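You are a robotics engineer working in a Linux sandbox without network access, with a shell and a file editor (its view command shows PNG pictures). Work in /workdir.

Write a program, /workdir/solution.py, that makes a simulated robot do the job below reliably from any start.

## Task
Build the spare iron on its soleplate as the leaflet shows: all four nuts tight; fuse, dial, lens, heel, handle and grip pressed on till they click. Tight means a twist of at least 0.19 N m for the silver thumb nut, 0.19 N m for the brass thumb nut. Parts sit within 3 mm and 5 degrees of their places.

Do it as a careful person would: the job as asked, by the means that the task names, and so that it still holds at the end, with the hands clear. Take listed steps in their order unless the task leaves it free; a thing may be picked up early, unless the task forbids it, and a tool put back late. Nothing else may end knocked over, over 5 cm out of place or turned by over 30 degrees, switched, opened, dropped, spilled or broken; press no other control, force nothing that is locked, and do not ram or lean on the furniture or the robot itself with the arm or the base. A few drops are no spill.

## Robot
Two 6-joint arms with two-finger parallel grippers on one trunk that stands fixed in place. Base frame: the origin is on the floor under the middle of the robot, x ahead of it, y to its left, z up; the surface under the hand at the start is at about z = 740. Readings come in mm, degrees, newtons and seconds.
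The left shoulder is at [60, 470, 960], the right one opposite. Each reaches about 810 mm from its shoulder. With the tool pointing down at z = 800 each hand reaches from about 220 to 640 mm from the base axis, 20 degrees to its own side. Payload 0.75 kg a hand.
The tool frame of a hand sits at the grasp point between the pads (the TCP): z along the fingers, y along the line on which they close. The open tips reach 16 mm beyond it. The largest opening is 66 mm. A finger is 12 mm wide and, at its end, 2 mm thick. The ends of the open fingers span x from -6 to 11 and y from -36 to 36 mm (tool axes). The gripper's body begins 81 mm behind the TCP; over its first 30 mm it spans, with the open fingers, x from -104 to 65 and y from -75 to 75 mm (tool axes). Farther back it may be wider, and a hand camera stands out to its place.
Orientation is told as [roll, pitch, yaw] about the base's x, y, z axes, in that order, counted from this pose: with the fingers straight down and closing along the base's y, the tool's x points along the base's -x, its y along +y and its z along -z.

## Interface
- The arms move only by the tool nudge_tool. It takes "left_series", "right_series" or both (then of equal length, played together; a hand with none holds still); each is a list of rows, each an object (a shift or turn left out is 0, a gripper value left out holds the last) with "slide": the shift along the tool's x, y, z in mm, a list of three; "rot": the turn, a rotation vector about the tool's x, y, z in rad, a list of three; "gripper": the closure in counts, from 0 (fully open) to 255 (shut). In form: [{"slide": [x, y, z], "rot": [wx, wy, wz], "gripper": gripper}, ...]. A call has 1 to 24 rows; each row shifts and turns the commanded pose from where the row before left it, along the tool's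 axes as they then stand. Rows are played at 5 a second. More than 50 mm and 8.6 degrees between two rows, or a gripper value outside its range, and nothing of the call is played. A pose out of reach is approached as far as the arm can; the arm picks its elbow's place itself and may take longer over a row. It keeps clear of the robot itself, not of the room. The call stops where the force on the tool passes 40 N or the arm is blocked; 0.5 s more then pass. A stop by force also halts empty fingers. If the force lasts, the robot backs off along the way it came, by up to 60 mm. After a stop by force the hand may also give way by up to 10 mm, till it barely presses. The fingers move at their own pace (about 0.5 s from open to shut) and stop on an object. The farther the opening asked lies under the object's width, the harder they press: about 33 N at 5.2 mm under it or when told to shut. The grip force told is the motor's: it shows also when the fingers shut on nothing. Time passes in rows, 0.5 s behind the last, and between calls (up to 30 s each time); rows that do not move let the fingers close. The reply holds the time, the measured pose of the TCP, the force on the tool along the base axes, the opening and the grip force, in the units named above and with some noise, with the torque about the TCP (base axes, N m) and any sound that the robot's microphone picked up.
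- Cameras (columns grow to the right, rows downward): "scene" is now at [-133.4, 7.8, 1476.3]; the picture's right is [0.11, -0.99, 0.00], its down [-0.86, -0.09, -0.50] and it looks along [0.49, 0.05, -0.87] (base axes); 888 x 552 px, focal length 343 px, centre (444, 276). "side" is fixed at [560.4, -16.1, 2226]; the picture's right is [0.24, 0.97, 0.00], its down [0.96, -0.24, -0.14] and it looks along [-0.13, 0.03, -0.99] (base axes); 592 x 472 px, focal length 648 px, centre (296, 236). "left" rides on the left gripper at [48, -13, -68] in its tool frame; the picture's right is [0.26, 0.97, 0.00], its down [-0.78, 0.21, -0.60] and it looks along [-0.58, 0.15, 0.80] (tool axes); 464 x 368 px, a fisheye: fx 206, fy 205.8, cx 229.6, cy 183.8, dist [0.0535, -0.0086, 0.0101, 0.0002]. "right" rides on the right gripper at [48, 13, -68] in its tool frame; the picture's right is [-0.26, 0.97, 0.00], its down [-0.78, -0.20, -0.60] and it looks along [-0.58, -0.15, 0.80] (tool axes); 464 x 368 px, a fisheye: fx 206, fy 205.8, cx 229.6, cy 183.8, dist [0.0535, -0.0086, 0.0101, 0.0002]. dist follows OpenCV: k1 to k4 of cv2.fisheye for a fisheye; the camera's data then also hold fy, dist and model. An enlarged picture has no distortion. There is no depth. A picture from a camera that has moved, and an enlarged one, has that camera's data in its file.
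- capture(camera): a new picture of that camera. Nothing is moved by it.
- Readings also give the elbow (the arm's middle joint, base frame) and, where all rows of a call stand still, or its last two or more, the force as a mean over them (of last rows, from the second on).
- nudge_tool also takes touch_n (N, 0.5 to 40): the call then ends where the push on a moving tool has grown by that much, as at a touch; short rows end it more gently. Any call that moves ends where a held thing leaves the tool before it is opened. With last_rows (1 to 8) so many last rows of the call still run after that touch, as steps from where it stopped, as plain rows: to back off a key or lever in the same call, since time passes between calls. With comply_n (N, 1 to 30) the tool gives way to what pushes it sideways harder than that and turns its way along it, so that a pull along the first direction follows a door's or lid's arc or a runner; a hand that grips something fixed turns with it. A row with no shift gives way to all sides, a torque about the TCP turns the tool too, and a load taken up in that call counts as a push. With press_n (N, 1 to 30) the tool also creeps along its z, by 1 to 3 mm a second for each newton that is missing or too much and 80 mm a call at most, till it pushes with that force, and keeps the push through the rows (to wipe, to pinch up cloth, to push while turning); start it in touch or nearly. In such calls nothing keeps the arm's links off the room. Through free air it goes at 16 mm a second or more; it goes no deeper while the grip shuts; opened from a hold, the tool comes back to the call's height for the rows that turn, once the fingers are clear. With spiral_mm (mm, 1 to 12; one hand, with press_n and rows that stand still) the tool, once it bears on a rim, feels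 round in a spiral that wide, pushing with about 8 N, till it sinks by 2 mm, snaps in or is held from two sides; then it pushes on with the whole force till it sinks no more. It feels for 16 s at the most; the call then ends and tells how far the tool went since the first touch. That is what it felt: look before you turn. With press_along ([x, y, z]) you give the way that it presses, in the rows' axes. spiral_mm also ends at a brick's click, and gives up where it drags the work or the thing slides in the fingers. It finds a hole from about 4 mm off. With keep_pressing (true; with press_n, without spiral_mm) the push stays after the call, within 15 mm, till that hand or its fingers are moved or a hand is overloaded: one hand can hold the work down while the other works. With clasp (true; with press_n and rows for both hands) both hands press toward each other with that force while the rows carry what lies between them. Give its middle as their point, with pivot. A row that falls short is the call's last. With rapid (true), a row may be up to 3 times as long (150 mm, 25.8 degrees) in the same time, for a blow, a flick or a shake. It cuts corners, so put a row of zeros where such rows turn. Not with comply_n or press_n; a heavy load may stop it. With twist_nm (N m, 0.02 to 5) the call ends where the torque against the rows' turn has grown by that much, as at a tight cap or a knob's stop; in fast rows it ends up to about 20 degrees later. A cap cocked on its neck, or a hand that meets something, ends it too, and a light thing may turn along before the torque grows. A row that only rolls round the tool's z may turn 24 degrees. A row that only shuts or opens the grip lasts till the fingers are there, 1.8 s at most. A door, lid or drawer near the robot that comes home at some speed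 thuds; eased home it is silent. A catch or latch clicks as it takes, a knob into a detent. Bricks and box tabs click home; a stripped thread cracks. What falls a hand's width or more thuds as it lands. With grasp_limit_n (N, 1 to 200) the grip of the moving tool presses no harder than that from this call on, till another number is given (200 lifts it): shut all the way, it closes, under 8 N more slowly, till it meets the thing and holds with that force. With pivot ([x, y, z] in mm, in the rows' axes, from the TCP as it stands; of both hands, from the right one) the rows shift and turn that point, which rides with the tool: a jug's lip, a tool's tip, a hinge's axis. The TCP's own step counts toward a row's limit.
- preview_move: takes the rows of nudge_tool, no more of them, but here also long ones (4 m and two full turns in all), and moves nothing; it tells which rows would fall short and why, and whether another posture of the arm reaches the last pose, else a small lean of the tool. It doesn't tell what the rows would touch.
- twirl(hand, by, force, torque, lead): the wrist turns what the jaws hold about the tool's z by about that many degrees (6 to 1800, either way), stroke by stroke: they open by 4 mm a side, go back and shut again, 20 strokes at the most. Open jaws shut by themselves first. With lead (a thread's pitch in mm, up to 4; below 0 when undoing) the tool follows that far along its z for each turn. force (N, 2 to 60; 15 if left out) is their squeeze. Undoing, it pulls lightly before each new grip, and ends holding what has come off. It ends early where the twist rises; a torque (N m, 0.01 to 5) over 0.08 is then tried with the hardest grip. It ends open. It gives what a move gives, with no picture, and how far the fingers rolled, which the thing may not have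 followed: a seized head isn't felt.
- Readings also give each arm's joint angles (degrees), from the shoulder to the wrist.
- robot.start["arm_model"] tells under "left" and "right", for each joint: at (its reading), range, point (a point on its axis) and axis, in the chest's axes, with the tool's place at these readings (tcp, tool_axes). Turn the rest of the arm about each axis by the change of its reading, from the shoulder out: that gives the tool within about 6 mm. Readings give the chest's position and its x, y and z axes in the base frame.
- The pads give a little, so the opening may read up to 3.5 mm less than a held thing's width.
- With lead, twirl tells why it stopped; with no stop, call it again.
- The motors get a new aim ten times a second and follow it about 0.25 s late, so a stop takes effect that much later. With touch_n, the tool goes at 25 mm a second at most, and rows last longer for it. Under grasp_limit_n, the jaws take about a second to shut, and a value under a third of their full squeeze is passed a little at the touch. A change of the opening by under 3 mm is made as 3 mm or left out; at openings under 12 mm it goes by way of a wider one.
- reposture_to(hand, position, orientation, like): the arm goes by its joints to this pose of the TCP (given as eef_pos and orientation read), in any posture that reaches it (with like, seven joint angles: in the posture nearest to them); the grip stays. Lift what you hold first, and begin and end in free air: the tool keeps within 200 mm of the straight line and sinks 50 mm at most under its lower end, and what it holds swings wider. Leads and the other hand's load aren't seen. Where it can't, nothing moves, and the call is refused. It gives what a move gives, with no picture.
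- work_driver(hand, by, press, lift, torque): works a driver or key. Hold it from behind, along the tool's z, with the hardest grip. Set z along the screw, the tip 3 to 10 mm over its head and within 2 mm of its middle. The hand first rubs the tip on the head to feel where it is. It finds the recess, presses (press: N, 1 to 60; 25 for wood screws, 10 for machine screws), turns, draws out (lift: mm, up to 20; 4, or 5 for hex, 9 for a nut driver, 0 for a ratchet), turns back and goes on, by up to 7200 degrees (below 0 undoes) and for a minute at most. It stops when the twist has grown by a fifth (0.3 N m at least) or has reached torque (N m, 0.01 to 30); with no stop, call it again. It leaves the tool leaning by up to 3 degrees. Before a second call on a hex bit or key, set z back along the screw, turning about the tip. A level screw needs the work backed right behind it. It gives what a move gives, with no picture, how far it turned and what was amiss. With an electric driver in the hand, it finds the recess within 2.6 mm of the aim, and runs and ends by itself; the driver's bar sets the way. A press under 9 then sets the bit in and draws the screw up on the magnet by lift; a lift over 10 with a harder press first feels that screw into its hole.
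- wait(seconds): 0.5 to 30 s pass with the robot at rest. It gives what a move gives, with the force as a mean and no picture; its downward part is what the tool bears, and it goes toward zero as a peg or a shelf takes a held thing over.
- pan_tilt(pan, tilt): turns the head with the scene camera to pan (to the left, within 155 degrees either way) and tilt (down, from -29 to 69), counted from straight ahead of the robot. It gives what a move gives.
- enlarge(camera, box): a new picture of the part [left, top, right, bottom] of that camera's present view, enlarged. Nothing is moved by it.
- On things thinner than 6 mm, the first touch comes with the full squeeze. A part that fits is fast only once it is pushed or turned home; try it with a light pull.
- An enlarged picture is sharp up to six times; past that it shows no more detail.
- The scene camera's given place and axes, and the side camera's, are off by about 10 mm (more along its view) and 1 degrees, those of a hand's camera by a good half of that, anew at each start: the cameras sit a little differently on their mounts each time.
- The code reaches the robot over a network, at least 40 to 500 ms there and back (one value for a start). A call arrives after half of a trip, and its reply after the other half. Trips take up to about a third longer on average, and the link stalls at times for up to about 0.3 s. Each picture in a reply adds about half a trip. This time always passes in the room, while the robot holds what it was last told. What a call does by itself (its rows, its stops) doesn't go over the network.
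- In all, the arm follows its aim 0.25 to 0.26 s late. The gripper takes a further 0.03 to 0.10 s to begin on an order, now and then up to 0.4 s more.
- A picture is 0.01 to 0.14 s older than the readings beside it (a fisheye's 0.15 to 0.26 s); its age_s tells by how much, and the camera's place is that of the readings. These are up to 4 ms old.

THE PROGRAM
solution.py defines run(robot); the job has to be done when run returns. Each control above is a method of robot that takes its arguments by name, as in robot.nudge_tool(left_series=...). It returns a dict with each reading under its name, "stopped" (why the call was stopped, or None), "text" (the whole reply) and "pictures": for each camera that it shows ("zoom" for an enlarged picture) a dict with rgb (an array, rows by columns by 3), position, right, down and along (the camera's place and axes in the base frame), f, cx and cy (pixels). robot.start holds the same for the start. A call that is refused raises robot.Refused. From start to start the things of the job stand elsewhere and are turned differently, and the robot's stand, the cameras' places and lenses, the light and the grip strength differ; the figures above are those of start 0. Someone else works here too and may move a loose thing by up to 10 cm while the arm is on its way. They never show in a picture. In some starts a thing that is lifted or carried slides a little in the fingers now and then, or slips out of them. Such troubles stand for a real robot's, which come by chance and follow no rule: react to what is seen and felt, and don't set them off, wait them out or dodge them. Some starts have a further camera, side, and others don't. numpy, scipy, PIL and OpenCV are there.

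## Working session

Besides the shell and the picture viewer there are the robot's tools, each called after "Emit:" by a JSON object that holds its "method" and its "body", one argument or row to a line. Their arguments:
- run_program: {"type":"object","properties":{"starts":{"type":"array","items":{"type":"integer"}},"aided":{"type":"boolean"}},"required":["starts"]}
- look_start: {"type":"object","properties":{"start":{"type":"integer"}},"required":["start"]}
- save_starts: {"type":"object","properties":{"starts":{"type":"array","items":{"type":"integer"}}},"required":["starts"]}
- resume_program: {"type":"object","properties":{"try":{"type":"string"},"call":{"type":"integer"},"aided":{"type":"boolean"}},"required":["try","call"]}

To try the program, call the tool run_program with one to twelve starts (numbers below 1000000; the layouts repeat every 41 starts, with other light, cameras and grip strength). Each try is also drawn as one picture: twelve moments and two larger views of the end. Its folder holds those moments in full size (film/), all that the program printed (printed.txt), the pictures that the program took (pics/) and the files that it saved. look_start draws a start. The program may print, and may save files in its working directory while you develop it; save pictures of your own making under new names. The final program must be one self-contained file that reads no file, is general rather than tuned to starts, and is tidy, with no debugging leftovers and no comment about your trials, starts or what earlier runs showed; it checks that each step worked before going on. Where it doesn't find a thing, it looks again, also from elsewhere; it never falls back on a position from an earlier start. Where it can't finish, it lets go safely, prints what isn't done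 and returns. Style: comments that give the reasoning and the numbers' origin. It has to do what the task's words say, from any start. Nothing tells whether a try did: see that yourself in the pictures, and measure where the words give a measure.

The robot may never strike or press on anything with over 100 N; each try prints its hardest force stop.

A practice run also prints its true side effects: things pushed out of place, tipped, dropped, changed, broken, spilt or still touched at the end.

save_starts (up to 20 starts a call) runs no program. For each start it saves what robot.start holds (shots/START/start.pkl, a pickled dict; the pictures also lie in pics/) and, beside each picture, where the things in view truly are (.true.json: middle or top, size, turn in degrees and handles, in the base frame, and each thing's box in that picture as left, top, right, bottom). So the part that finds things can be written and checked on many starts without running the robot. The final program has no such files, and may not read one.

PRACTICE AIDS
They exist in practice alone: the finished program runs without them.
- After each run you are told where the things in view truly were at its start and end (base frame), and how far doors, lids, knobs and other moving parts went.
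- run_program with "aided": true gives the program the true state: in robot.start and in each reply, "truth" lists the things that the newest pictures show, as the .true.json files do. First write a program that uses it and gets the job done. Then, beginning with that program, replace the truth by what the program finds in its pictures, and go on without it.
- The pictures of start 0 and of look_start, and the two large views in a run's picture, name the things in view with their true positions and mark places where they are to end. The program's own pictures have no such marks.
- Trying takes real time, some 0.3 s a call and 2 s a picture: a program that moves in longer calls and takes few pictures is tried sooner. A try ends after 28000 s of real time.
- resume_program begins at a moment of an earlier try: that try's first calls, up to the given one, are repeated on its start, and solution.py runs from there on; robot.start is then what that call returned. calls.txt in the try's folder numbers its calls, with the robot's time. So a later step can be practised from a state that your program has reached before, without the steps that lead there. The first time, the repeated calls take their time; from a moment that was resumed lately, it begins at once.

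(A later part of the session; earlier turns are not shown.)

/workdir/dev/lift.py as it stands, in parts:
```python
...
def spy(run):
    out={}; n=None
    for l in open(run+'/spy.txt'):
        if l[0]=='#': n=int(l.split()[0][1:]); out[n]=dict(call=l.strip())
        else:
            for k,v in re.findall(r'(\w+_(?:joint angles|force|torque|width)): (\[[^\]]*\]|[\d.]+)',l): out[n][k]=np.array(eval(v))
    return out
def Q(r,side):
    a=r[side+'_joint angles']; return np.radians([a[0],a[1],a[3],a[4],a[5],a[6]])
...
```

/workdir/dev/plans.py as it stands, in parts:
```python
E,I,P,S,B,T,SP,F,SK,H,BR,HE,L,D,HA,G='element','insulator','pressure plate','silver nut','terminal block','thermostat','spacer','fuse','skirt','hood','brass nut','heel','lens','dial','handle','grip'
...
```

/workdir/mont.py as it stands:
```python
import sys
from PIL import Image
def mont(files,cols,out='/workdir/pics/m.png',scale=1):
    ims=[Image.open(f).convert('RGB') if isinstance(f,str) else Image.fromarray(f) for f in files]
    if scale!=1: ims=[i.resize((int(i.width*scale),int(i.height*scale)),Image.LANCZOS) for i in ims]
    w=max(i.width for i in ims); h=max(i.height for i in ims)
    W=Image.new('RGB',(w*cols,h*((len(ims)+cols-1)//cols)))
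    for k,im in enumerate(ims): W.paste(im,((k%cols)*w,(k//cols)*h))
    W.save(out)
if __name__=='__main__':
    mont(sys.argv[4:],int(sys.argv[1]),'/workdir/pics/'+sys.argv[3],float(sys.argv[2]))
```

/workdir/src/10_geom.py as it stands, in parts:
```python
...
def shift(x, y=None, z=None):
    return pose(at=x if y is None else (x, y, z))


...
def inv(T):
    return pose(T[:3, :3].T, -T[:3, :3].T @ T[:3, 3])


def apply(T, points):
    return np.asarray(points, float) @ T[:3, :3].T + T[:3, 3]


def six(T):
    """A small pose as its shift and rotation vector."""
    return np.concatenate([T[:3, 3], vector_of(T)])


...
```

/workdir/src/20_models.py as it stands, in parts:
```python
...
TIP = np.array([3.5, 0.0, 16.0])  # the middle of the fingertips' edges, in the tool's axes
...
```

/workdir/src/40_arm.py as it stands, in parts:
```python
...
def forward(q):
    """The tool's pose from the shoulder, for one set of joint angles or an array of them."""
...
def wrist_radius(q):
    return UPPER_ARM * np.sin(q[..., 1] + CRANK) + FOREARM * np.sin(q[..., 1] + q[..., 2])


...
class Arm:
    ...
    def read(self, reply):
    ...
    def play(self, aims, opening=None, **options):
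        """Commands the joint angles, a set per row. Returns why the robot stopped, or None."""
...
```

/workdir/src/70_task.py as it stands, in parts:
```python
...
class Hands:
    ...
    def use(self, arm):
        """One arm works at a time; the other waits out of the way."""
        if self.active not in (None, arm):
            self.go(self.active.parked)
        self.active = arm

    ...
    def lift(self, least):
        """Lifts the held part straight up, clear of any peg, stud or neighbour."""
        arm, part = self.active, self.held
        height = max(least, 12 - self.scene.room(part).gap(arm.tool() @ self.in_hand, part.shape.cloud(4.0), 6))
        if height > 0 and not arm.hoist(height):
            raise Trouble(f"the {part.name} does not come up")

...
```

```bash
cd /workdir; grep -v " sight \| neighbour \|calibrated" runs/024_start35/notes.txt | cut -c1-140 | sed -n '22,175p'
```

```text
#92 t127 l entry insulator 47.7 54.4 [-0.3 -0.3 47.7] 0.1
#100 t133 l seat insulator 2.4 0.1 [0.4 1.4 2.4]
#105 t137 l examine insulator [10] sup 0.83 n537 step [ 0.5 -0.9 -1.8] [-0.3 -0.6  0.1]
#105 t137 l check insulator 0.9 0.6 0.8 True
#105 t137 l STEP pressure plate 
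#105 t137 l route pressure plate 4.5 0 142 False
#109 t143 l examine pressure plate [11] sup 0.68 n592 step [ 0.3 -2.2  1.5] [-0.1 -0.  -0.1]
#112 t146 l grasp pressure plate 0.2 [ 0.5 -0.5  0.2] 55.0 [ 10.6  44.8  84.4 -14.7  15.6  13.2]
#113 t148 l width pressure plate 32.6 33
#116 t150 l hold pressure plate [12] sup 0.55 n266 step [0.1 0.6 0.5] [ 0.7 -0.1 -0.6]
#120 t155 l hold pressure plate [13] sup 0.61 n530 step [-0.   0.1  0. ] [ 0.2  0.  -0.1]
#120 t155 l guide pressure plate [14] sup 0.67 n464 step [ 0.  -0.   0.2] [-0.  0.  0.]
#132 t165 l entry pressure plate 42.3 50.4 [-1.1 -2.  42.3] 0.0
#159 t186 l seat pressure plate 7.6 0.0 [1.3 0.9 7.6]
#164 t189 l examine pressure plate [15] sup 0.51 n575 step [-0.3  0.2  0.7] [ 1.9  0.2 -0.1]
#164 t189 l check pressure plate 1.4 8.5 2.2 True
#168 t192 l examine pressure plate [16] sup 0.61 n569 step [ 0.2  0.1 -0.1] [-1.3 -0.6 -0.2]
#168 t192 l check pressure plate 1.7 8.4 1.2 True
#172 t196 l examine pressure plate [17] sup 0.65 n580 step [ 0.5 -0.1  0.2] [-0.1  0.4  1. ]
#172 t196 l check pressure plate 2.0 8.6 0.9 True
#172 t196 l route pressure plate 0.9 0 21 False
#176 t201 l examine pressure plate [18] sup 0.64 n583 step [-0.6  0.1  0.5] [ 0.1 -1.5  0.3]
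#180 t205 l grasp pressure plate -4.0 [-0.3 -0.8 -4. ] 66.0 [ -27.6   59.4   48.3  -28.8   57.8 -104.3]
#181 t207 l width pressure plate 55.7 55.8
#186 t213 l TROUBLE pressure plate the pressure plate does not come up
#189 t217 l TROUBLE pressure plate the arm was stopped on its way (stopped in row 3 (left hand): the force on the tool passed its limit at 4
#191 t219 l TROUBLE pressure plate the arm was stopped on its way (stopped in row 3 (left hand): the force on the tool passed its limit at 4
#194 t222 l TROUBLE pressure plate the arm was stopped on its way (stopped in row 3 (left hand): the force on the tool passed its limit at 4
#196 t224 l TROUBLE pressure plate the arm was stopped on its way (stopped in row 3 (left hand): the force on the tool passed its limit at 4
#200 t227 l hold pressure plate [19] sup 0.74 n599 step [-0.4  0.4 -0.2] [ 2.1  1.5 -0.2]
#214 t0 - survey  ['pressure plate'] [] [-0.2 -0.1] [-0.8 -0.1]
#214 t0 - route pressure plate 1.0 0 21 False
#218 t249 l examine pressure plate [20] sup 0.69 n600 step [-0.2 -0.1  0. ] [ 0.1 -0.5 -0. ]
#223 t254 l grasp pressure plate -0.2 [-0.2  0.7 -0.2] 66.0 [-40.2  60.   54.5 -29.6  66.5 -72.4]
#224 t256 l width pressure plate 55.7 55.8
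#227 t258 l hold pressure plate [21] sup 0.75 n300 step [ 0.5 -0.3  0.3] [ 0.2  0.1 -0.1]
#231 t262 l hold pressure plate [22] sup 0.73 n598 step [ 0.   0.1 -0.1] [-0.4  0.1  0.1]
#231 t262 l guide pressure plate [23] sup 0.81 n25 step [-0.   0.2  0. ] [ 0.   0.  -0.1]
#237 t268 l entry pressure plate 43.2 50.4 [-0.6  0.9 43.2] 0.0
#250 t278 l seat pressure plate 0.0 0.0 [0.  1.1 0. ]
#255 t281 l examine pressure plate [24] sup 0.61 n577 step [-0.5 -0.3  0.9] [ 0.8 -1.5  0.6]
#255 t281 l check pressure plate 1.1 0.9 1.8 True
#255 t281 l STEP thermostat 
#255 t281 l route thermostat 0.4 0 41 False
#259 t287 l examine thermostat [25] sup 0.62 n576 step [-0.  -0.2  0.1] [-0.5 -0.5  0.1]
#271 t297 l grasp thermostat -0.5 [-1.1  0.1 -0.5] 47.6 [-14.6  51.   67.3   3.3  38.7  -5.9]
#272 t298 l width thermostat 25.0 25.6
#275 t301 l hold thermostat [26] sup 0.59 n281 step [-0.1  0.2  0.4] [-0.3  0.2  0.4]
#279 t305 l hold thermostat [27] sup 0.59 n556 step [ 0.2 -0.3  0.3] [-0.8 -0.5 -0.1]
#279 t305 l guide thermostat [28] sup 0.53 n428 step [ 0.3 -0.3  0. ] [ 0.   0.1 -1.1]
#289 t314 l entry thermostat 2.0 5.6 [0.2 0.5 2. ] 1.2
#290 t314 l seat thermostat 1.2 1.2 [0.3 1.  1.2]
#295 t318 l examine thermostat [29] sup 0.58 n475 step [ 0.6 -1.5  0.6] [-0.9 -1.   0.6]
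#295 t318 l check thermostat 0.7 1.8 1.5 True
#295 t318 l STEP skirt 
#295 t318 l route skirt 5.9 1 157 [  40.6 -165.     0. ]
#300 t329 r examine skirt [30] sup 0.72 n528 step [1.4 0.1 0.2] [ 0.   0.1 -0.2]
#308 t337 r grasp skirt -0.6 [ 1.2 -0.9 -0.6] 33.9 [ 19.8  63.6  46.1  31.3  62.4 -85.8]
#309 t338 r width skirt 5.6 5.2
#312 t340 r hold skirt [31] sup 0.51 n218 step [ 0.7 -0.4  1.6] [ 3.1 -0.9  1. ]
#316 t344 r hold skirt [32] sup 0.55 n409 step [2.5 0.3 0.5] [0.1 0.1 1. ]
#329 t356 r route skirt 0.1 0 47 False
#334 t367 l examine skirt [33] sup 0.68 n487 step [ 4.6 -0.9  0.5] [ 0.3 -0.2  2.8]
#344 t377 l grasp skirt 0.2 [0.5 0.  0.2] 27.2 [ -51.9   39.8   89.5   -8.1   38.7 -140.3]
#345 t378 l width skirt 5.1 5.2
#347 t379 l hold skirt [34] sup 0.59 n208 step [-1.8  0.1  1.4] [0.2 0.5 0.6]
#351 t382 l hold skirt [35] sup 0.60 n376 step [-0.   0.4 -0.2] [-0.4 -0.4 -0.7]
#356 t386 l hold skirt [36] sup 0.59 n374 step [-0.  -0.   0.4] [-0.7 -0.2 -0.6]
#356 t386 l guide skirt [37] sup 0.66 n199 step [-0.1 -0.   0. ] [ 0. -0. -0.]
#368 t396 l entry skirt 1.3 6.0 [-1.7  0.5  1.3] 0.0
#370 t398 l seat skirt 0.9 0.0 [-1.7  0.8  0.9]
#375 t401 l examine skirt [38] sup 0.62 n401 step [-0.7 -0.2 -0.4] [-0.9 -0.7  0.5]
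#375 t401 l check skirt 2.5 0.5 1.4 True
#379 t405 l examine skirt [39] sup 0.51 n486 step [ 0.5 -0.7  0.8] [ 0.3 -0.  -0.3]
#379 t405 l check skirt 1.9 1.3 1.0 True
#379 t405 l STEP hood 
#379 t405 l route hood 4.3 1 7 [  42.5 -165.     0. ]
#384 t416 r examine hood [40] sup 0.67 n526 step [-0.3 -0.3  0.1] [-0.  -0.2 -0.4]
#392 t423 r grasp hood -0.1 [ 0.7  1.  -0.1] 66.0 [ 25.1  47.8  77.   37.9  49.4 -95.4]
#393 t424 r width hood 54.7 56
#396 t427 r hold hood [41] sup 0.78 n163 step [ 0.9 -0.   0.2] [0.4 0.7 0.2]
#400 t430 r hold hood [42] sup 0.69 n373 step [-0.1 -0.  -0.2] [ 0.  -0.3 -0. ]
#413 t442 r route hood 0.5 0 21 False
#419 t453 l examine hood [43] sup 0.66 n522 step [-2.1 -0.9 -0.3] [ 0.2 -0.1 -0.9]
#429 t462 l grasp hood 0.1 [0.3 1.  0.1] 66.0 [-41.   39.9  93.  -38.6  31.4 -98.1]
#430 t464 l width hood 54.9 56
#432 t465 l hold hood [44] sup 0.65 n221 step [1.  0.1 0.7] [-0.3 -0.3  0.6]
#436 t468 l hold hood [45] sup 0.77 n456 step [-0.   0.  -0.1] [ 0.3 -0.2 -0.1]
#444 t474 l hold hood [46] sup 0.76 n456 step [ 0.1  0.1 -0. ] [-0.  0. -0.]
#444 t474 l guide hood [47] sup 0.00 n0 step [0. 0. 0.] [0. 0. 0.]
#450 t479 l entry hood 10.2 14.4 [-0.3 -0.3 10.2] 0.0
#452 t481 l seat hood -0.3 0.0 [-0.  -0.8 -0.3]
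#457 t484 l examine hood [48] sup 0.68 n442 step [0.2 0.3 0.4] [ 0.7 -0.7  0.3]
#457 t484 l check hood 0.4 0.1 0.8 True
#457 t484 l STEP heel 
#457 t484 l route heel 7.5 1 49 [  61.7 -167.9    9.2]
#463 t498 r examine heel [49] sup 0.65 n488 step [ 0.7  1.9 -2.7] [-0.2  0.3  0.3]
#469 t504 r grasp heel -0.4 [-0.4  0.3 -1.8] 28.6 [  18.7   51.1   53.8  -11.3   56.8 -162.3]
#470 t505 r width heel 6.1 6.6
#473 t508 r hold heel [50] sup 0.48 n225 step [0.1 2.2 0.7] [ 2.6 -0.2  0.2]
#477 t514 r hold heel [51] sup 0.58 n445 step [ 0.1 -0.7  0.6] [-0.6  1.5  1.6]
#486 t524 r route heel 2.1 0 47 False
#493 t540 l examine heel [52] sup 0.67 n433 step [ 0.2 -1.8 -0.2] [-0.2 -0.1 -0.1]
#497 t545 l grasp heel -1.5 [ 0.6 -0.2 -2. ] 28.6 [-73.   56.5  68.4  61.1  69.  144.7]
#498 t546 l width heel 6.1 6.6
#500 t547 l hold heel [53] sup 0.64 n187 step [-0.2 -1.5  1. ] [ 0.2 -0.   0.7]
#504 t552 l hold heel [54] sup 0.61 n372 step [-0.1  0.   0.5] [ 0.2 -0.3 -0.1]
#509 t556 l hold heel [55] sup 0.65 n368 step [0.1 0.  0.1] [ 0.1 -0.1  0. ]
#509 t556 l guide heel [56] sup 0.60 n265 step [ 0.2 -0.2 -0. ] [-0.1  0.   0. ]
#517 t562 l entry heel 6.1 9.0 [0.1 0.9 6.1] 0.0
#519 t564 l seat heel 0.1 0.0 [-0.3  0.   0.1]
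#525 t569 l examine heel [57] sup 0.66 n435 step [0.8 0.3 1.7] [-0.1 -3.9 -0.2]
#525 t569 l check heel 0.9 1.8 3.8 False
#536 t581 l push  12 [ 0.8  0.9 -1.4] [ 9.3 17.3 14.1] None False
#537 t582 l push  20 [ 0.1 -0.7 -2. ] [ 5.   8.4 14.9] None True
#542 t585 l examine heel [58] sup 0.72 n476 step [ 0.1 -0.1 -2.1] [-0.5  3.6  0.9]
#542 t585 l check heel 1.0 -0.3 0.7 True
#542 t585 l STEP dial 
#542 t585 l route dial 3.3 1 72 [ 110. -165.    0.]
#547 t596 r examine dial [59] sup 0.76 n478 step [-0.4 -0.5  0.7] [-0.3 -0.5  0.5]
#552 t601 r grasp dial -0.7 [-0.1  1.  -0.7] 61.4 [12.8 53.1 63.   5.9 68.6 64.9]
#553 t603 r width dial 38.2 39.4
#555 t604 r hold dial [60] sup 0.68 n299 step [0.4 0.4 1.1] [ 0.8  1.1 -0.6]
#559 t608 r hold dial [61] sup 0.71 n556 step [ 0.  -0.  -0.1] [ 0.3 -0.5  0. ]
#566 t616 r route dial 0.2 0 108 False
#572 t628 l examine dial [62] sup 0.66 n507 step [-1.3  0.9  0.2] [-0.3  0.1 -0.4]
#579 t636 l grasp dial -1.4 [ 0.  -0.3 -1.4] 61.4 [-51.2  54.2  63.2 -15.2  44.4  45.4]
#580 t637 l width dial 39.0 39.4
#582 t638 l hold dial [63] sup 0.68 n300 step [-0.1 -0.2  0.1] [0.5 0.3 0.1]
#586 t642 l hold dial [64] sup 0.74 n566 step [ 0.  0. -0.] [0.4 0.1 0.2]
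#586 t642 l guide dial [65] sup 0.00 n0 step [0. 0. 0.] [0. 0. 0.]
#594 t649 l entry dial 4.7 8.0 [-0.4 -0.8  4.7] 0.0
#597 t651 l seat dial 1.4 0.0 [0.5 0.6 1.4]
#598 t652 l push  12 [0.1 0.2 0.7] [10.7 14.6 13.4] None False
#599 t653 l push  20 [-0.4 -0.9  0.7] [ 2.1  2.8 14.5] None False
#600 t654 l push  28 [-1.3 -1.4 -0.4] [ 2.7  3.5 19. ] None True
#605 t657 l examine dial [66] sup 0.51 n506 step [-0.3  0.3  2.5] [-0.4  0.6 -0.2]
#605 t657 l check dial 1.4 2.1 1.2 True
#609 t661 l examine dial [67] sup 0.59 n466 step [ 0.4  0.8 -0.2] [ 0.2 -1.  -0.1]
#609 t661 l check dial 0.8 1.8 0.7 True
#609 t661 l STEP handle 
#609 t661 l route handle 2.8 0 57 False
#613 t666 l examine handle [68] sup 0.73 n297 step [-0.3  0.2 -1.3] [-1.2 -0.9 -0.3]
#618 t671 l grasp handle -1.0 [-0.1 -0.5 -1. ] 53.0 [ -52.7   67.9   38.7  -45.2   38.6 -115. ]
#619 t672 l width handle 33.8 31
#622 t675 l hold handle [69] sup 0.76 n184 step [-0.4  0.6  0.5] [ 2.1 -0.2  0.2]
#626 t679 l hold handle [70] sup 0.80 n378 step [0.1 0.3 0. ] [ 0.7  0.2 -0.1]
#626 t679 l guide handle [71] sup 0.00 n0 step [0. 0. 0.] [0. 0. 0.]
#632 t684 l entry handle 8.4 11.0 [0.  0.6 8.4] 0.0
#638 t689 l seat handle 1.4 0.0 [0.4 1.3 1.4]
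#639 t690 l push  12 [0.4 1.3 0.5] [-1.7 -7.4  7.9] None False
#640 t691 l push  20 [0.3 1.2 0.2] [ 1.4  5.8 13.9] None False
#641 t692 l push  28 [ 0.3  1.5 -0.4] [ 3.  11.6 17.9] None False
#642 t692 l push  36 [-0.4  1.5 -1.4] [ 2.5  5.7 21.5] None True
```

```bash
cd /workdir; export OMP_NUM_THREADS=1 OPENBLAS_NUM_THREADS=1
cat > dev/tq.py <<'E'
exec(open('/workdir/dev/dv.py').read())
def torques(q,F,M):
    T=forward(q); J=np.array([six(shift(-T[:3,3])@forward(q+1e-6*e)@inv(T)@shift(T[:3,3])) for e in np.eye(6)])/1e-6
    return J[:,:3]@F/1000+J[:,3:]@M
def load(run):
    D=np.loadtxt('/workdir/runs/%s/play.txt'%run); return D,np.array([torques(d[9:15],d[22:25],d[25:28]) for d in D])
E
python3 - <<'E'
exec(open('/workdir/dev/tq.py').read())
D,t=load('024_start2')
for d,x in zip(D,t):
    if 132<=d[0]<=160: print(int(d[0]),np.degrees(d[3:9]-d[9:15]).round(2),(-x).round(2),'r',wrist_radius(d[9:15]).round())
import matplotlib; matplotlib.use('Agg'); import matplotlib.pyplot as plt
f,ax=plt.subplots(2,3,figsize=(15,9))
for s in (2,35,0,19,8,24):
    D,t=load('024_start%d'%s); e=np.degrees(D[:,3:9]-D[:,9:15]); ok=abs(e).max(1)<9
    for j,a in enumerate(ax.flat): a.scatter(e[ok,j],-t[ok,j],s=5,c=wrist_radius(D[ok,9:15]),vmin=300,vmax=600); a.set_title('J%d'%(j+1)); a.grid(True)
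plt.tight_layout(); plt.savefig('pics/v1.png',dpi=75)
E
```

```text
133 [-0.21 -0.08 -1.47  0.28  0.07 -0.36] [-0.07 -0.95 -3.69 -0.07 -2.54 -0.04] r 554.0
134 [-0.11 -0.05 -1.19 -0.23  0.27  0.17] [-0.71 -0.53 -3.16 -0.11 -1.99 -0.01] r 554.0
135 [ 0.1  -0.09 -1.22 -0.46  0.33  0.32] [ 0.29 -0.74 -3.39 -0.01 -2.13 -0.05] r 554.0
136 [ 0.07 -0.21 -1.07 -0.45  0.31  0.31] [-0.36 -0.88 -3.45 -0.04 -2.15  0.02] r 554.0
137 [ 0.08 -0.26 -0.98 -0.09 -0.33  0.19] [ 1.39 -0.41 -3.38  0.16 -2.46 -0.01] r 555.0
138 [ 0.11 -0.12 -1.09  0.27 -0.26  0.08] [ 0.04 -0.48 -3.62  0.   -2.56  0.02] r 554.0
139 [-0.03 -1.58 -0.42 -0.14  0.11 -0.07] [ 0.01  2.57  4.45 -0.12  2.32 -0.09] r 554.0
140 [ 0.05 -5.2  -0.04  0.34 -0.06 -0.37] [-0.09 -3.33  3.8  -0.04  3.76 -0.05] r 554.0
141 [-0.16 -5.98 -1.29  0.24 -0.34 -0.4 ] [-0.25 -8.12 -2.01 -0.01  0.56  0.05] r 554.0
142 [-0.05 -6.64 -1.49 -0.11  0.03  0.13] [-0.49 -8.1   0.38 -0.19  2.1  -0.07] r 555.0
144 [ 0.15 -7.39 -0.28  0.51  0.97 -0.17] [-0.33 -5.86 -3.55  0.   -1.22  0.08] r 557.0
146 [  -4.29  -30.93   59.81   50.15   17.94 -129.24] [-0.29 -6.1  -3.93  0.02 -1.39  0.06] r 557.0
148 [  -4.13  -30.91   60.16   48.91   16.39 -126.74] [-0.3  -6.58 -4.18  0.04 -1.55  0.07] r 558.0
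150 [  -4.06  -30.72   60.07   48.23   13.52 -124.4 ] [ 0.32 -6.37 -3.91  0.16 -1.29  0.07] r 558.0
151 [-0.11 -5.43 -0.99  0.19 -0.63 -0.23] [ 0.27 -6.52 -0.94  0.08  0.96 -0.  ] r 559.0
153 [  -3.85  -30.6    60.41   47.89   12.41 -122.76] [-0.42 -6.93 -4.41  0.02 -1.56  0.03] r 558.0
154 [ 0.01 -5.39 -0.54 -0.56 -0.62  0.6 ] [ 0.34 -7.42 -3.52  0.17 -0.58  0.04] r 561.0
156 [  -3.54  -30.48   61.59   46.99   11.34 -120.15] [-0.22 -6.72 -4.35  0.07 -1.45  0.04] r 561.0
158 [  -3.42  -30.49   62.06   46.19   10.23 -118.25] [-0.37 -5.83 -3.72  0.01 -1.29  0.01] r 562.0
160 [  -3.22  -29.75   61.4    44.74    9.02 -114.87] [ 0.06 -4.69 -0.97  0.14  0.54  0.06] r 560.0Traceback (most recent call last):
  File "<stdin>", line 5, in <module>
ModuleNotFoundError: No module named 'matplotlib'
```

```bash
cd /workdir; export OMP_NUM_THREADS=1 OPENBLAS_NUM_THREADS=1
python3 - <<'E'
exec(open('/workdir/dev/tq.py').read())
D=np.loadtxt('runs/024_start35/play.txt'); p=None
for d in D:
    q=d[9:15]
    if (112<=d[0]<=124 or 180<=d[0]<=202 or 223<=d[0]<=234):
        T=forward(q); print(int(d[0]),int(d[2]),'ld%.0f'%d[21],np.degrees(d[3:9]-q)[[1,2,4]].round(1),'q',np.degrees(q)[[1,2,4]].round(1),'rw %.0f rt %.0f z %.0f'%(wrist_radius(q),np.hypot(*T[:2,3]),T[2,3]+220),d[22:25])
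E
for s in 3 10 2; do grep "grasp pressure" runs/023_start$s/notes.txt; done; cat dev/lift.py | head -30
```

```text
112 1 ld0 [-0.2 -0.2 -0.8] q [44.8 84.4 15.6] rw 486 rt 603 z 39 [-9.1 -2.4  7.3]
113 2 ld0 [-1.5 -0.4  0.2] q [44.8 84.5 15.4] rw 486 rt 603 z 39 [0.1 0.3 0.9]
114 4 ld0 [-3.8 -0.7 -0.1] q [42.6 84.4 19.2] rw 487 rt 599 z 55 [  0.9   0.4 -10.4]
115 3 ld10 [-3.8 -1.  -0.2] q [41.8 84.2 18.2] rw 487 rt 605 z 66 [ 2.8 -0.4 -8.8]
117 15 ld10 [-1.  -1.2 -0.2] q [46.5 60.9 47.6] rw 545 rt 640 z 131 [-10.3  11.7  -2.1]
118 1 ld10 [-2.2 -1.  -0.1] q [46.4 61.  47.3] rw 545 rt 640 z 131 [-7.5  7.2 -5.6]
121 2 ld10 [-0.9 -0.6  0.3] q [46.7 61.4 47.1] rw 545 rt 639 z 126 [-2.6  3.6 -0.8]
122 1 ld10 [-0.9 -0.6  0. ] q [46.8 61.5 47.1] rw 545 rt 638 z 124 [ 0.5 -0.2 -0.5]
123 1 ld10 [-1.2 -0.5 -0.3] q [47.2 61.  47.4] rw 546 rt 638 z 122 [-13.8  12.4  -3.3]
124 1 ld10 [-3.7 -0.3 -0.1] q [47.3 61.3 46.7] rw 545 rt 639 z 121 [ 13.7 -13.5  -6.2]
180 1 ld0 [-0.8  0.  -0.3] q [59.4 48.3 57.8] rw 575 rt 636 z 57 [ 1.2 -0.5  3.7]
181 2 ld0 [-1.5 -0.8  0.5] q [59.3 48.7 57.2] rw 574 rt 636 z 55 [ 7.6 -2.9  0.5]
182 5 ld0 [-5.9 -1.4  0.9] q [58.  47.1 62.3] rw 576 rt 629 z 74 [ 12.6  -7.8 -16.9]
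183 4 ld10 [-6.6 -1.9  1. ] q [57.9 47.1 62.1] rw 576 rt 631 z 75 [ 23.2 -10.1 -18. ]
184 4 ld20 [-7.2 -1.3  0.5] q [57.8 46.1 62.3] rw 577 rt 635 z 83 [ 18.6  -8.6 -17.1]
186 4 ld30 [-7.8 -0.3  0.8] q [57.6 45.2 61.8] rw 578 rt 641 z 90 [-8.4  6.  -9.5]
187 3 ld30 [-5.9  0.4 -0.6] q [57.1 41.2 64.3] rw 581 rt 649 z 118 [ 12.   -6.1 -11.5]
189 10 ld30 [-10.1  30.8  -3.9] q [56.5 43.  64. ] rw 579 rt 645 z 116 [ 23.  -11.3  -5.9]
191 10 ld30 [-9.9 29.6 -4.5] q [56.3 44.1 64.6] rw 578 rt 640 z 112 [ 3.3 -0.7 -7.7]
192 1 ld30 [-3.9 -1.2 -0.3] q [55.1 43.1 64.4] rw 577 rt 647 z 133 [ 0.6 -0.8 -7.7]
194 8 ld30 [-8.3 28.3 -4.5] q [54.6 45.4 64.6] rw 575 rt 638 z 123 [-1.9  1.3 -8.8]
196 9 ld30 [-7.7 24.9 -4.4] q [54.1 48.8 64.5] rw 571 rt 627 z 112 [ 3.8 -2.2 -8. ]
197 7 ld30 [-1.  -0.  -0.4] q [54.3 59.  64.4] rw 554 rt 579 z 50 [-1.1  1.7 -0.4]
198 1 ld30 [-3.5 -0.  -0.3] q [54.3 57.4 64.7] rw 557 rt 586 z 59 [-1.5  1.4 -6.6]
201 5 ld30 [-0.8 -0.3  0.3] q [55.1 59.1 64.8] rw 554 rt 578 z 46 [ 1.8 -1.  -0.1]
202 1 ld30 [-3.6 -0.5  0.4] q [53.7 59.5 66.2] rw 553 rt 575 z 58 [ 11.1 -10.6  -8.8]
223 1 ld0 [-0.3 -0.  -0.2] q [60.  54.5 66.5] rw 563 rt 577 z 16 [ 8.1 -6.5  6.7]
224 2 ld0 [-1.5 -0.5 -0. ] q [59.9 54.6 66.5] rw 563 rt 576 z 16 [-2.   2.1 -1.4]
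225 4 ld0 [-3.7 -0.8  0.3] q [57.6 54.9 68.9] rw 563 rt 573 z 37 [  2.6  -1.7 -10.1]
226 2 ld9 [-3.4 -1.   0.3] q [56.7 54.7 69. ] rw 563 rt 577 z 46 [ 12.6 -10.3  -9.1]
228 12 ld9 [-1.2 -0.2 -1. ] q [55.5 43.  66.7] rw 578 rt 637 z 121 [-18.7   8.3  -2.7]
229 1 ld9 [-2.4 -0.2 -0.6] q [55.6 42.3 67.1] rw 579 rt 637 z 123 [-13.9   6.2  -6.2]
232 3 ld9 [-3.8 -0.2 -0.5] q [55.7 45.  64.7] rw 576 rt 635 z 109 [ 23.5 -12.   -6.5]
233 1 ld9 [-3.7  0.  -0.5] q [55.8 45.  64.4] rw 576 rt 636 z 108 [ 20.6 -10.6  -6.6]
234 1 ld9 [-3.6 -0.6  0.1] q [55.6 45.6 64.1] rw 576 rt 635 z 107 [ 20.9 -11.6  -6.1]
#137 t163 l grasp pressure plate -0.6 [-0.1  0.4 -0.6] 66.0 [-1.2 48.4 71.3  5.1 61.2 85.5]
#130 t160 l grasp pressure plate 0.1 [ 0.3 -0.9  0.1] 66.0 [  8.   39.4 102.4 -60.8  33.2 -74.6]
#133 t155 l grasp pressure plate 0.4 [0.6 0.1 0.4] 55.0 [-8.3 58.4 58.3 -2.3 29.8  0.9]
#163 t188 l grasp pressure plate 0.0 [-0.3  2.   0. ] 66.0 [ 1.7 51.8 74.1  5.1 88.   6.6]
exec(open('/workdir/dev/dv.py').read())
import re,glob
def spy(run):
    out={}; n=None
    for l in open(run+'/spy.txt'):
        if l[0]=='#': n=int(l.split()[0][1:]); out[n]=dict(call=l.strip())
        else:
            for k,v in re.findall(r'(\w+_(?:joint angles|force|torque|width)): (\[[^\]]*\]|[\d.]+)',l): out[n][k]=np.array(eval(v))
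    return out
def Q(r,side):
    a=r[side+'_joint angles']; return np.radians([a[0],a[1],a[3],a[4],a[5],a[6]])
if __name__=='__main__':
  for run in sorted(glob.glob('/workdir/runs/%s_start*'%sys.argv[1])):
    S=spy(run); res=[]; seen=set()
    for l in open(run+'/notes.txt'):
        w=l.split()
        if w[3]=='width' and w[4]!='hood' and w[4] not in seen:
            seen.add(w[4]); n=int(w[0][1:]); side={'l':'left','r':'right'}[w[2]]
            if side+'_force' not in S[n+1]: continue
            a,b=Q(S[n],side),Q(S[n+1],side)
            res.append('%s r%.0f %.0f F%.0f'%(w[4][:5],wrist_radius(a),forward(b)[2,3]-forward(a)[2,3],S[n+1][side+'_force'][2]))
    print(run[-7:],'; '.join(res))
```

```bash
cd /workdir; export OMP_NUM_THREADS=1 OPENBLAS_NUM_THREADS=1; cat dev/fits.py; python3 dev/fits.py v2 024_start35 13 15 16 17 18 24; awk '$1>=132 && $1<=160 {printf "%s F %.0f %.0f %.0f | ", $1,$23,$24,$25}' runs/024_start35/play.txt; echo; sed -n 175,260p <(grep -v " sight \| neighbour \|calibrated" runs/024_start35/notes.txt | cut -c1-140) | tail -32
```

```text
import sys; sys.path.insert(0,'/workdir')
from mont import mont
import numpy as np, cv2, os
from PIL import Image
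# fits.py out run n n n ... (run may change: token containing 'start')
out=sys.argv[1]; ims=[]; size=int(os.environ.get('SZ',464))
for a in sys.argv[2:]:
    if 'start' in a: run=a; continue
    f='/workdir/runs/%s/'%run+('fits/%03d.jpg'%int(a) if a.isdigit() else a)
    im=Image.open(f).convert('RGB'); im=im.resize((int(im.width*size/im.height),size)); ims.append(np.array(im))
mont(ims,int(os.environ.get('COLS',4)),'/workdir/pics/%s.png'%out)
132 F -3 4 -1 | 133 F -10 10 -1 | 134 F -0 -0 2 | 135 F -7 8 -1 | 136 F -3 2 -1 | 137 F 0 0 2 | 138 F 1 -1 2 | 139 F -4 3 6 | 140 F 2 -4 9 | 141 F -5 5 4 | 142 F -8 8 4 | 143 F 8 -7 6 | 144 F -2 4 3 | 145 F -8 9 -2 | 146 F -14 11 2 | 147 F -16 15 3 | 148 F -13 9 5 | 149 F 1 -1 4 | 150 F 1 -1 5 | 151 F -7 5 5 | 152 F -18 14 3 | 153 F -19 15 4 | 154 F -2 1 6 | 155 F 4 -5 8 | 156 F 5 -7 9 | 157 F 6 -9 8 | 158 F 10 -12 7 | 159 F 3 -0 5 | 160 F 6 -6 0 | 
#642 t692 l push  36 [-0.4  1.5 -1.4] [ 2.5  5.7 21.5] None True
#647 t696 l examine handle [72] sup 0.80 n355 step [ 1.5 -1.2  0.7] [ 0.  -0.  -0.1]
#647 t696 l check handle 1.1 -0.6 0.6 True
#647 t696 l STEP grip 
#647 t696 l route grip 0.4 0 21 False
#651 t701 l examine grip [73] sup 0.81 n560 step [0.9 0.8 0.3] [-1.1  0.5 -0.2]
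#658 t708 l grasp grip 0.2 [-0.1 -0.2  0.2] 53.0 [ 13.   29.1 115.2 -33.3  47.1 -50.4]
#659 t709 l width grip 33.3 31
#661 t710 l hold grip [74] sup 0.78 n300 step [-0.9  0.5  1.2] [ 0.1 -0.  -0. ]
#665 t715 l hold grip [75] sup 0.75 n600 step [-0.4  0.1  0.6] [ 1.2  0.4 -0.2]
#665 t715 l guide grip [76] sup 0.00 n0 step [0. 0. 0.] [0. 0. 0.]
#686 t732 l entry grip 3.3 5.2 [-0.  -1.3  3.3] 0.0
#688 t734 l seat grip 3.8 0.0 [2.  1.7 3.8]
#689 t735 l push  12 [ 0.4 -0.3  2.5] [ 3.   5.9 10.7] None False
#690 t736 l push  20 [ 0.3 -0.3  2.1] [10.4 18.8 18.4] None False
#691 t736 l push  28 [ 0.  -0.2  1.9] [ 8.1 14.6 19.4] None False
#693 t738 l push  36 [-0.6 -0.9  3. ] [ -5.1 -13.3  -4.3] stopped in row 1 (left hand): the force on the tool passed its limit at 40 N (the 
#698 t742 l examine grip [77] sup 0.80 n570 step [-0.6 -0.3  0. ] [-1.6  1.5 -0.2]
#698 t742 l check grip 1.5 2.9 2.2 False
#708 t755 l push  12 [-0.2 -0.2 -0.3] [ 0.8  1.6 11.9] None False
#709 t756 l push  20 [-0.3 -0.5 -0.7] [12.4 17.5 18.1] None False
#710 t756 l push  28 [-0.5 -0.8 -1.1] [ 9.9 14.4 19.3] None False
#711 t757 l push  36 [-0.5 -0.9 -1.6] [11. 16. 23.] None True
#716 t761 l examine grip [78] sup 0.81 n541 step [-0.8 -0.5 -1.9] [-1.5 -1.   0.9]
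#716 t761 l check grip 2.2 1.1 3.5 True
```

View /workdir/pics/v2.png

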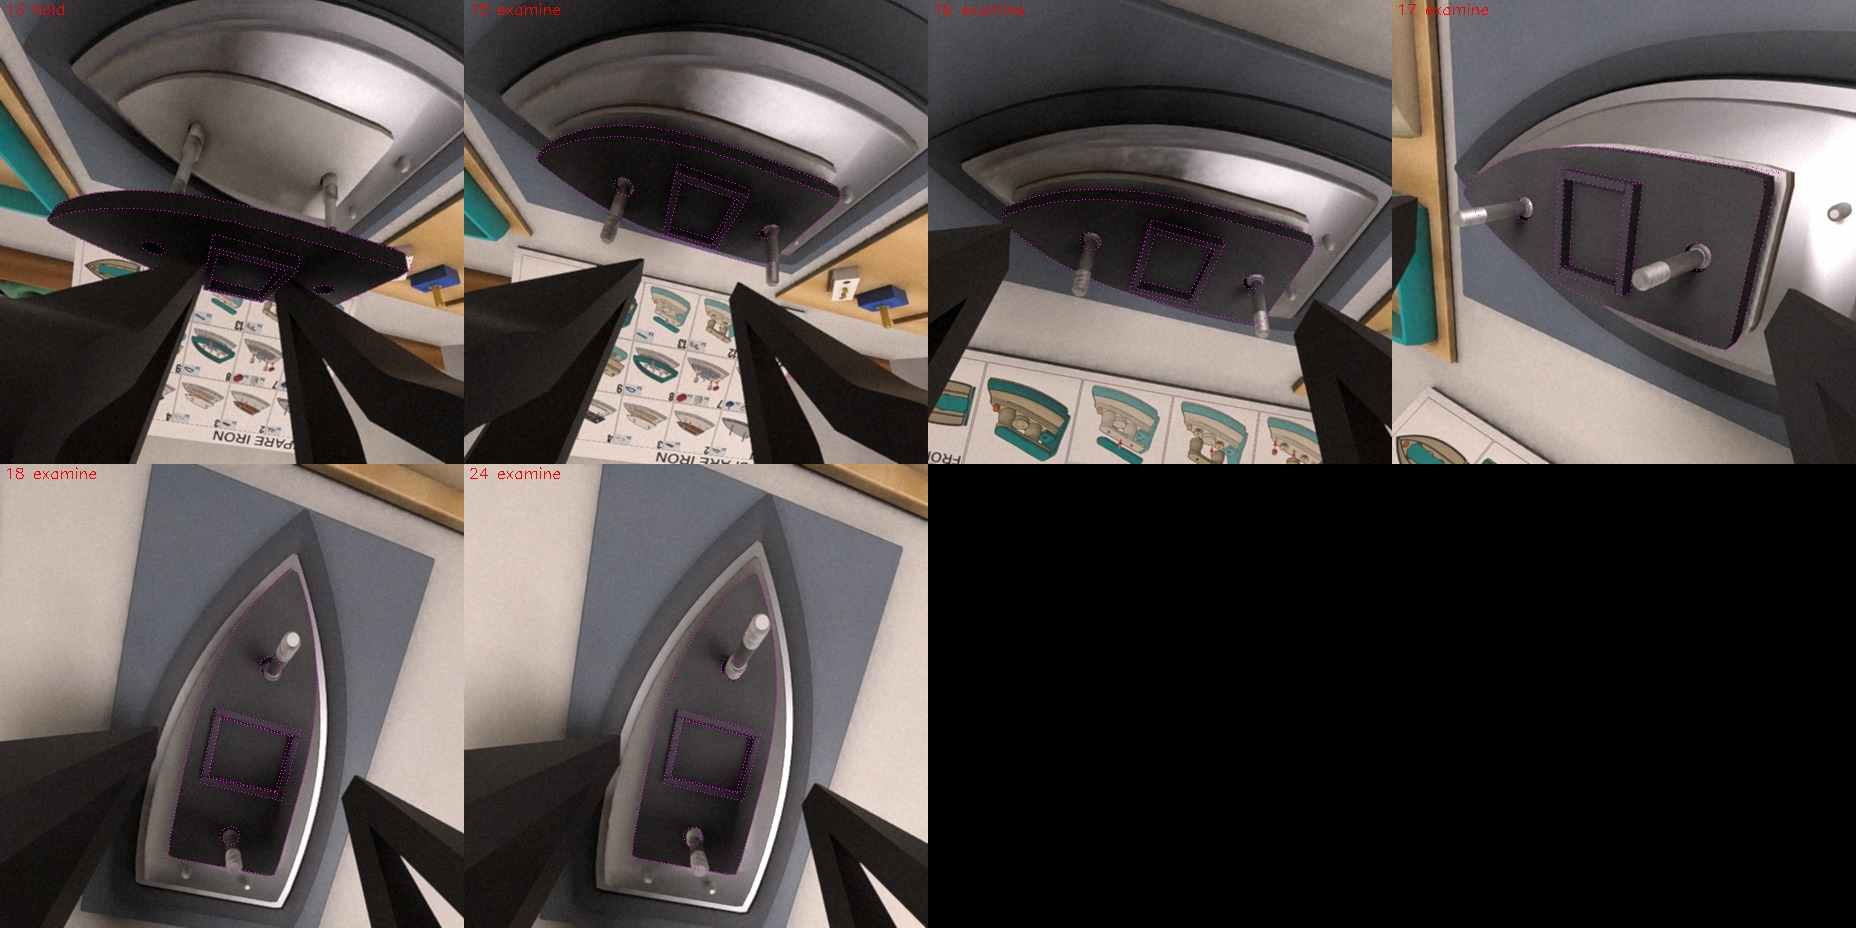

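```bash
cd /workdir; export OMP_NUM_THREADS=1 OPENBLAS_NUM_THREADS=1
python3 - <<'E'
exec(open('/workdir/dev/lift.py').read().split("if __name__")[0])
for run in sorted(glob.glob('runs/02[34]_start*')):
    S=spy(run); L=[l.split() for l in open(run+'/notes.txt')]
    for a,b in zip(L,L[1:]):
        if a[3]=='entry' and b[3]=='seat' and a[4] in('element','insulator','pressure','silver','spacer'):
            n0,n1=int(a[0][1:]),int(b[0][1:]); side={'l':'left','r':'right'}[a[2]]; h=float(a[5+(a[4] in('pressure','silver'))])
            z=np.array([apply(forward(Q(S[n],side)),TIP)[2] for n in range(n0,n1+1)]); home={'element':25.8,'insulator':29.8,'pressure':33.8,'silver':41.8,'spacer':52.8}[a[4]]
            print(run[-10:],a[4],' '.join('%.0f'%x for x in z-z[0]+h+home))
E
for s in 19 8; do echo == $s; grep -v " sight \| neighbour \|calibrated" runs/024_start$s/notes.txt | cut -c1-140 | grep -n "heel" | head -70; done
```

```text
23_start10 element 79 73 65 58 52 45 42 44 38 33 33 32
23_start10 insulator 78 70 60 53 45 39 35 35 34 33 34 34 33 33 32 34 33 34 34
23_start10 pressure 77 63 52 44 43 43 42 42 42 36 34
23_start10 silver 79 72 66 61 56 53 51 51 50
23_start10 spacer 77 69 63 57 52
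023_start2 element 80 73 67 58 52 48 43 39 31 31 30
023_start2 insulator 80 76 71 63 57 53 47 43 37 35 35 35 35 35 35 35 36 35 35 35
023_start2 pressure 74 62 52 42 34 34
023_start2 spacer 77 70 67 62 58 54 53 51
023_start3 element 80 73 65 57 50 41 32 28
023_start3 insulator 79 73 68 60 54 47 39 34 33 33 33 33 34 34 33 33 34 33
023_start3 pressure 77 68 59 49 38 34 34 34
024_start2 element 80 75 68 63 59 58 54 49 43 37 29 29
024_start2 insulator 80 75 70 64 59 55 52 49 44 43 43 42 43 39 37 35 34 35 35 35 35 35 35 35
24_start35 element 80 70 57 49 40 31 29
24_start35 insulator 78 69 58 52 43 36 32 32 32
24_start35 pressure 76 70 68 61 56 53 51 50 51 50 50 50 50 44 42 42 42 40 40 41 40 41 41 40 41 41 40 40
24_start35 pressure 77 73 70 64 61 58 56 55 52 46 42 40 36 32
== 19
28:#130 t158 r STEP heel 
29:#130 t158 r route heel 8.1 1 44 [  -0.6 -168.3    9.2]
30:#136 t174 r examine heel [13] sup 0.72 n474 step [-0.2  0.8 -0.3] [-0.1  0.4  0.3]
31:#145 t184 r grasp heel -1.1 [ 0.4 -0.4 -1.9] 28.6 [  18.1   46.2   91.5 -109.2   28.2 -136.5]
32:#146 t185 r width heel 6.0 6.6
33:#148 t186 r hold heel [14] sup 0.64 n224 step [-0.7 -0.8  1. ] [ 0.5 -0.1 -0.2]
34:#154 t194 r hold heel [15] sup 0.67 n445 step [-0.1  0.  -0.2] [-0.1  0.   0.2]
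35:#160 t202 r route heel 2.2 0 48 False
36:#169 t221 l examine heel [16] sup 0.08 n497 step [0.7 3.1 0.1] [-0.5  0.4 -4.1]
37:#169 t221 l trial heel [17] sup 0.16 n258 step [-0.1 -2.9 -0.2] [ 1.7 -0.1  1.3]
38:#173 t227 l examine heel [18] sup 0.09 n481 step [-3.2 -1.2 -0.2] [ 0.1  0.4 -7.2]
39:#173 t227 l trial heel [19] sup 0.35 n223 step [0.7 1.3 0.6] [ 0.3 -3.4  2.6]
40:#174 t232 l route heel 2.2 0 48 False
41:#178 t235 l examine heel [20] sup 0.78 n500 step [ 3.2  1.6 -0.8] [-0.1  3.8 -1.2]
42:#185 t242 l grasp heel 66.3 [-13.3 -21.2  79.3] 28.6 [-88.7  35.6  93.2  81.6  54.1 -43.2]
43:#185 t242 l TROUBLE heel something is in the way of the fingers at the heel
45:#201 t0 - route heel 3.6 0 48 False
46:#206 t265 l examine heel [21] sup 0.80 n487 step [ 0.3  0.9 -0.9] [ 0.  -0.2 -0.3]
47:#213 t272 l grasp heel 61.2 [-15.5 -16.5  74.1] 28.6 [-88.   36.7  91.3  78.5  54.7 -36.5]
48:#213 t272 l TROUBLE heel something is in the way of the fingers at the heel
50:#229 t0 - route heel 5.1 0 48 False
51:#234 t295 l examine heel [22] sup 0.79 n497 step [-0.  -0.  -0.1] [0.1 0.  0.1]
52:#241 t302 l grasp heel 64.7 [-12.7 -15.4  77.6] 28.6 [-87.8  36.5  91.   78.9  54.4 -37.5]
53:#241 t302 l TROUBLE heel something is in the way of the fingers at the heel
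55:#257 t0 - route heel 6.6 0 48 False
56:#262 t326 l examine heel [23] sup 0.74 n497 step [-0.3  0.3  0.1] [-0.1 -0.1  0. ]
57:#269 t333 l grasp heel 82.1 [ -4.  -11.7  95. ] 28.6 [-87.5  35.6  89.1  78.3  54.3 -35.4]
58:#269 t333 l TROUBLE heel something is in the way of the fingers at the heel
60:#285 t0 - route heel 8.1 0 48 False
61:#290 t358 l examine heel [24] sup 0.79 n489 step [ 0.3 -0.1 -0.1] [ 0.1  0.1 -0.1]
62:#297 t364 l grasp heel 62.5 [-15.8 -15.1  75.4] 28.6 [-87.8  36.6  91.   78.1  54.9 -36.8]
63:#297 t364 l TROUBLE heel something is in the way of the fingers at the heel
65:#313 t0 - route heel 9.6 0 48 False
66:#318 t388 l examine heel [25] sup 0.79 n494 step [ 0.1 -0.  -0.1] [0.1 0.  0. ]
67:#325 t395 l grasp heel 61.6 [-14.7 -14.   74.5] 28.6 [-87.6  36.8  90.9  78.4  54.5 -36. ]
68:#325 t395 l TROUBLE heel something is in the way of the fingers at the heel
70:#341 t0 - route heel 11.1 1 44 [  -0.6 -168.3    9.2]
71:#348 t424 r examine heel [26] sup 0.60 n424 step [ 1.3  0.6 -0.7] [ 0.3 -0.4 -0.1]
72:#355 t431 r grasp heel 70.5 [11.8 -5.7 84.1] 28.6 [  85.3   25.8  109.6  -65.    65.9 -134.5]
73:#355 t431 r TROUBLE heel something is in the way of the fingers at the heel
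75:#371 t0 - FAILED heel the heel could not be fitted
== 8
60:#252 t402 r STEP heel 
61:#252 t402 r route heel 0.7 1 6 False
62:#257 t410 r examine heel [26] sup 0.55 n517 step [ 0.5  1.2 -0.8] [-0.7 -0.5  0.7]
63:#269 t422 r grasp heel -1.6 [-0.3 -0.1 -1.6] 58.0 [-13.1  49.5  66.9  31.7  78.5  64.9]
64:#270 t423 r width heel 35.9 36
65:#272 t425 r hold heel [27] sup 0.45 n278 step [ 0.9 -0.2  0.3] [ 0.4  0.1 -0.2]
66:#276 t430 r hold heel [28] sup 0.50 n548 step [-0.   0.  -0.6] [-0.3  0.1  0.2]
67:#281 t435 r hold heel [29] sup 0.50 n549 step [ 0.   0.  -0.1] [ 0.1 -0.  -0.1]
68:#281 t435 r guide heel [30] sup 0.47 n170 step [-0.2 -0.5  0.3] [0.  0.  0.6]
69:#304 t455 r entry heel 9.3 9.0 [ 1.6 -2.6  9.3] 0.0
70:#308 t457 r hold heel [31] sup 0.62 n552 step [ 0.1  0.1 -0.9] [0.1 0.5 0.1]
71:#308 t457 r guide heel [32] sup 0.61 n157 step [ 1.5 -0.5  0.2] [ 0.  -0.   0.8]
72:#322 t470 r entry heel 0.6 9.0 [ 2.7 -0.2  0.6] 0.0
73:#324 t472 r seat heel 0.7 0.0 [0.8 1.9 0.7]
81:#337 t483 r examine heel [33] sup 0.64 n505 step [-1.5  0.8 -0.2] [-0.1  0.2 -0.2]
82:#337 t483 r check heel 0.6 -0.6 0.9 False
88:#361 t506 r examine heel [34] sup 0.73 n523 step [ 1.7 -1.6 -0.3] [-0.6 -0.5 -0.1]
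89:#361 t506 r check heel 2.2 -0.9 1.0 False
95:#382 t524 r examine heel [35] sup 0.76 n518 step [ 0.1 -0.  -0. ] [0.1 0.2 0. ]
96:#382 t524 r check heel 2.3 -0.9 1.0 False
104:#405 t544 r examine heel [36] sup 0.75 n519 step [-0.1 -0.1 -0.3] [-0.  -0.1  0. ]
105:#405 t544 r check heel 2.3 -1.2 1.0 False
112:#427 t563 r examine heel [37] sup 0.71 n520 step [0.1 0.  0.2] [-0.2 -0.2  0.1]
113:#427 t563 r check heel 2.4 -1.0 1.2 False
121:#450 t583 r examine heel [38] sup 0.74 n514 step [ 0.3 -0.1 -0.3] [0.2 0.1 0. ]
122:#450 t583 r check heel 2.7 -1.3 1.1 False
123:#455 t592 r examine heel [39] sup 0.77 n468 step [-0.5 -0.4  0.9] [ 0.2 -0.5  0.8]
124:#455 t592 r check heel 2.5 -0.4 1.9 False
125:#459 t598 r examine heel [40] sup 0.74 n513 step [ 0.1  0.8 -0.2] [ 0.1  0.7 -0.6]
126:#459 t598 r check heel 2.2 -0.6 1.1 False
132:#480 t618 r examine heel [41] sup 0.75 n514 step [ 0.4 -0.2 -0.6] [-0.4 -0.1 -0.1]
133:#480 t618 r check heel 2.7 -1.2 1.1 False
134:#485 t627 r examine heel [42] sup 0.78 n472 step [-0.4 -0.5  0.8] [ 0.3 -0.4  0.9]
135:#485 t627 r check heel 2.6 -0.4 2.0 False
136:#489 t633 r examine heel [43] sup 0.73 n511 step [ 0.   0.7 -0.3] [ 0.   0.5 -0.5]
137:#489 t633 r check heel 2.2 -0.6 1.4 False
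144:#511 t654 r examine heel [44] sup 0.75 n515 step [ 0.7 -0.3 -0.4] [-0.3 -0.1 -0.3]
145:#511 t654 r check heel 2.9 -1.1 1.2 False
146:#516 t664 r examine heel [45] sup 0.70 n445 step [-0.3 -0.4  0.7] [ 0.4 -0.5  1.3]
147:#516 t664 r check heel 2.8 -0.4 2.4 False
148:#520 t670 r examine heel [46] sup 0.75 n511 step [-0.   0.6 -0.2] [-0.1  0.7 -1. ]
149:#520 t670 r check heel 2.5 -0.6 1.4 False
150:#520 t670 r route heel 0.7 1 6 False
151:#524 t676 r examine heel [47] sup 0.63 n505 step [ 0.1 -0.5 -0.2] [-0.3  0.2  0.1]
152:#532 t684 r grasp heel -1.7 [ 0.8  0.2 -1.7] 58.0 [ 41.1  55.8  51.2  31.   57.3 114.7]
153:#533 t686 r width heel 50.6 36
154:#534 t687 r TROUBLE heel the fingers did not shut on the heel
156:#542 t0 - route heel 1.2 0 47 False
157:#547 t706 l examine heel [48] sup 0.70 n460 step [ 0.3  0.7 -0. ] [ 0.9 -0.2 -0.8]
158:#558 t718 l grasp heel -1.0 [ 2.3 -3.2 -2.2] 28.6 [-49.2  50.5  48.5   7.7  72.9 124.1]
159:#559 t718 l width heel 6.2 6.6
160:#563 t723 l hold heel [49] sup 0.53 n210 step [-5.   2.2 -1.5] [0.9 8.  0.7]
161:#565 t726 l TROUBLE heel the arm was stopped on its way (stopped in row 3 (left hand): the force on the tool passed its limit at 40 N (the r
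162:#571 t733 l hold heel [50] sup 0.17 n406 step [ 2.8 -0.3  0.1] [-0.2 -3.8  0.3]
163:#585 t0 - survey  ['heel'] ['heel'] [-0.8  0. ] [1.4 1. ]
164:#585 t0 - route heel 8.6 0 39 [-523.4 -110.     9.2]
165:#589 t769 l examine heel [51] sup 0.01 n484 step [-0.1  0.5 -0. ] [0.2 0.  0.1]
166:#589 t769 l trial heel [52] sup 0.10 n185 step [1.7 1.1 0. ] [-1.5 -3.7  1.2]
167:#593 t776 l examine heel [53] sup 0.08 n441 step [-8.2  0.3 -0.3] [-0.3 -0.2  4. ]
168:#593 t776 l trial heel [54] sup 0.22 n285 step [ 0.4 -1.6 -0.2] [ 1.6 -1.5 -3.1]
169:#597 t782 l examine heel [55] sup 0.18 n389 step [-1.9  2.6  0.1] [-0.1 -0.3  8.5]
170:#597 t782 l trial heel [56] sup 0.25 n202 step [-2.6  1.5  0.2] [-0.7  2.7  2.2]
171:#601 t788 l examine heel [57] sup 0.06 n467 step [ 0.1  2.5 -0. ] [-0.   0.  -6.9]
172:#601 t788 l trial heel [58] sup 0.18 n211 step [0.2 0.  0. ] [ 1.  -2.   2.6]
173:#601 t788 l TROUBLE heel the heel is not where it was
175:#609 t0 - FAILED heel the heel could not be fitted
```

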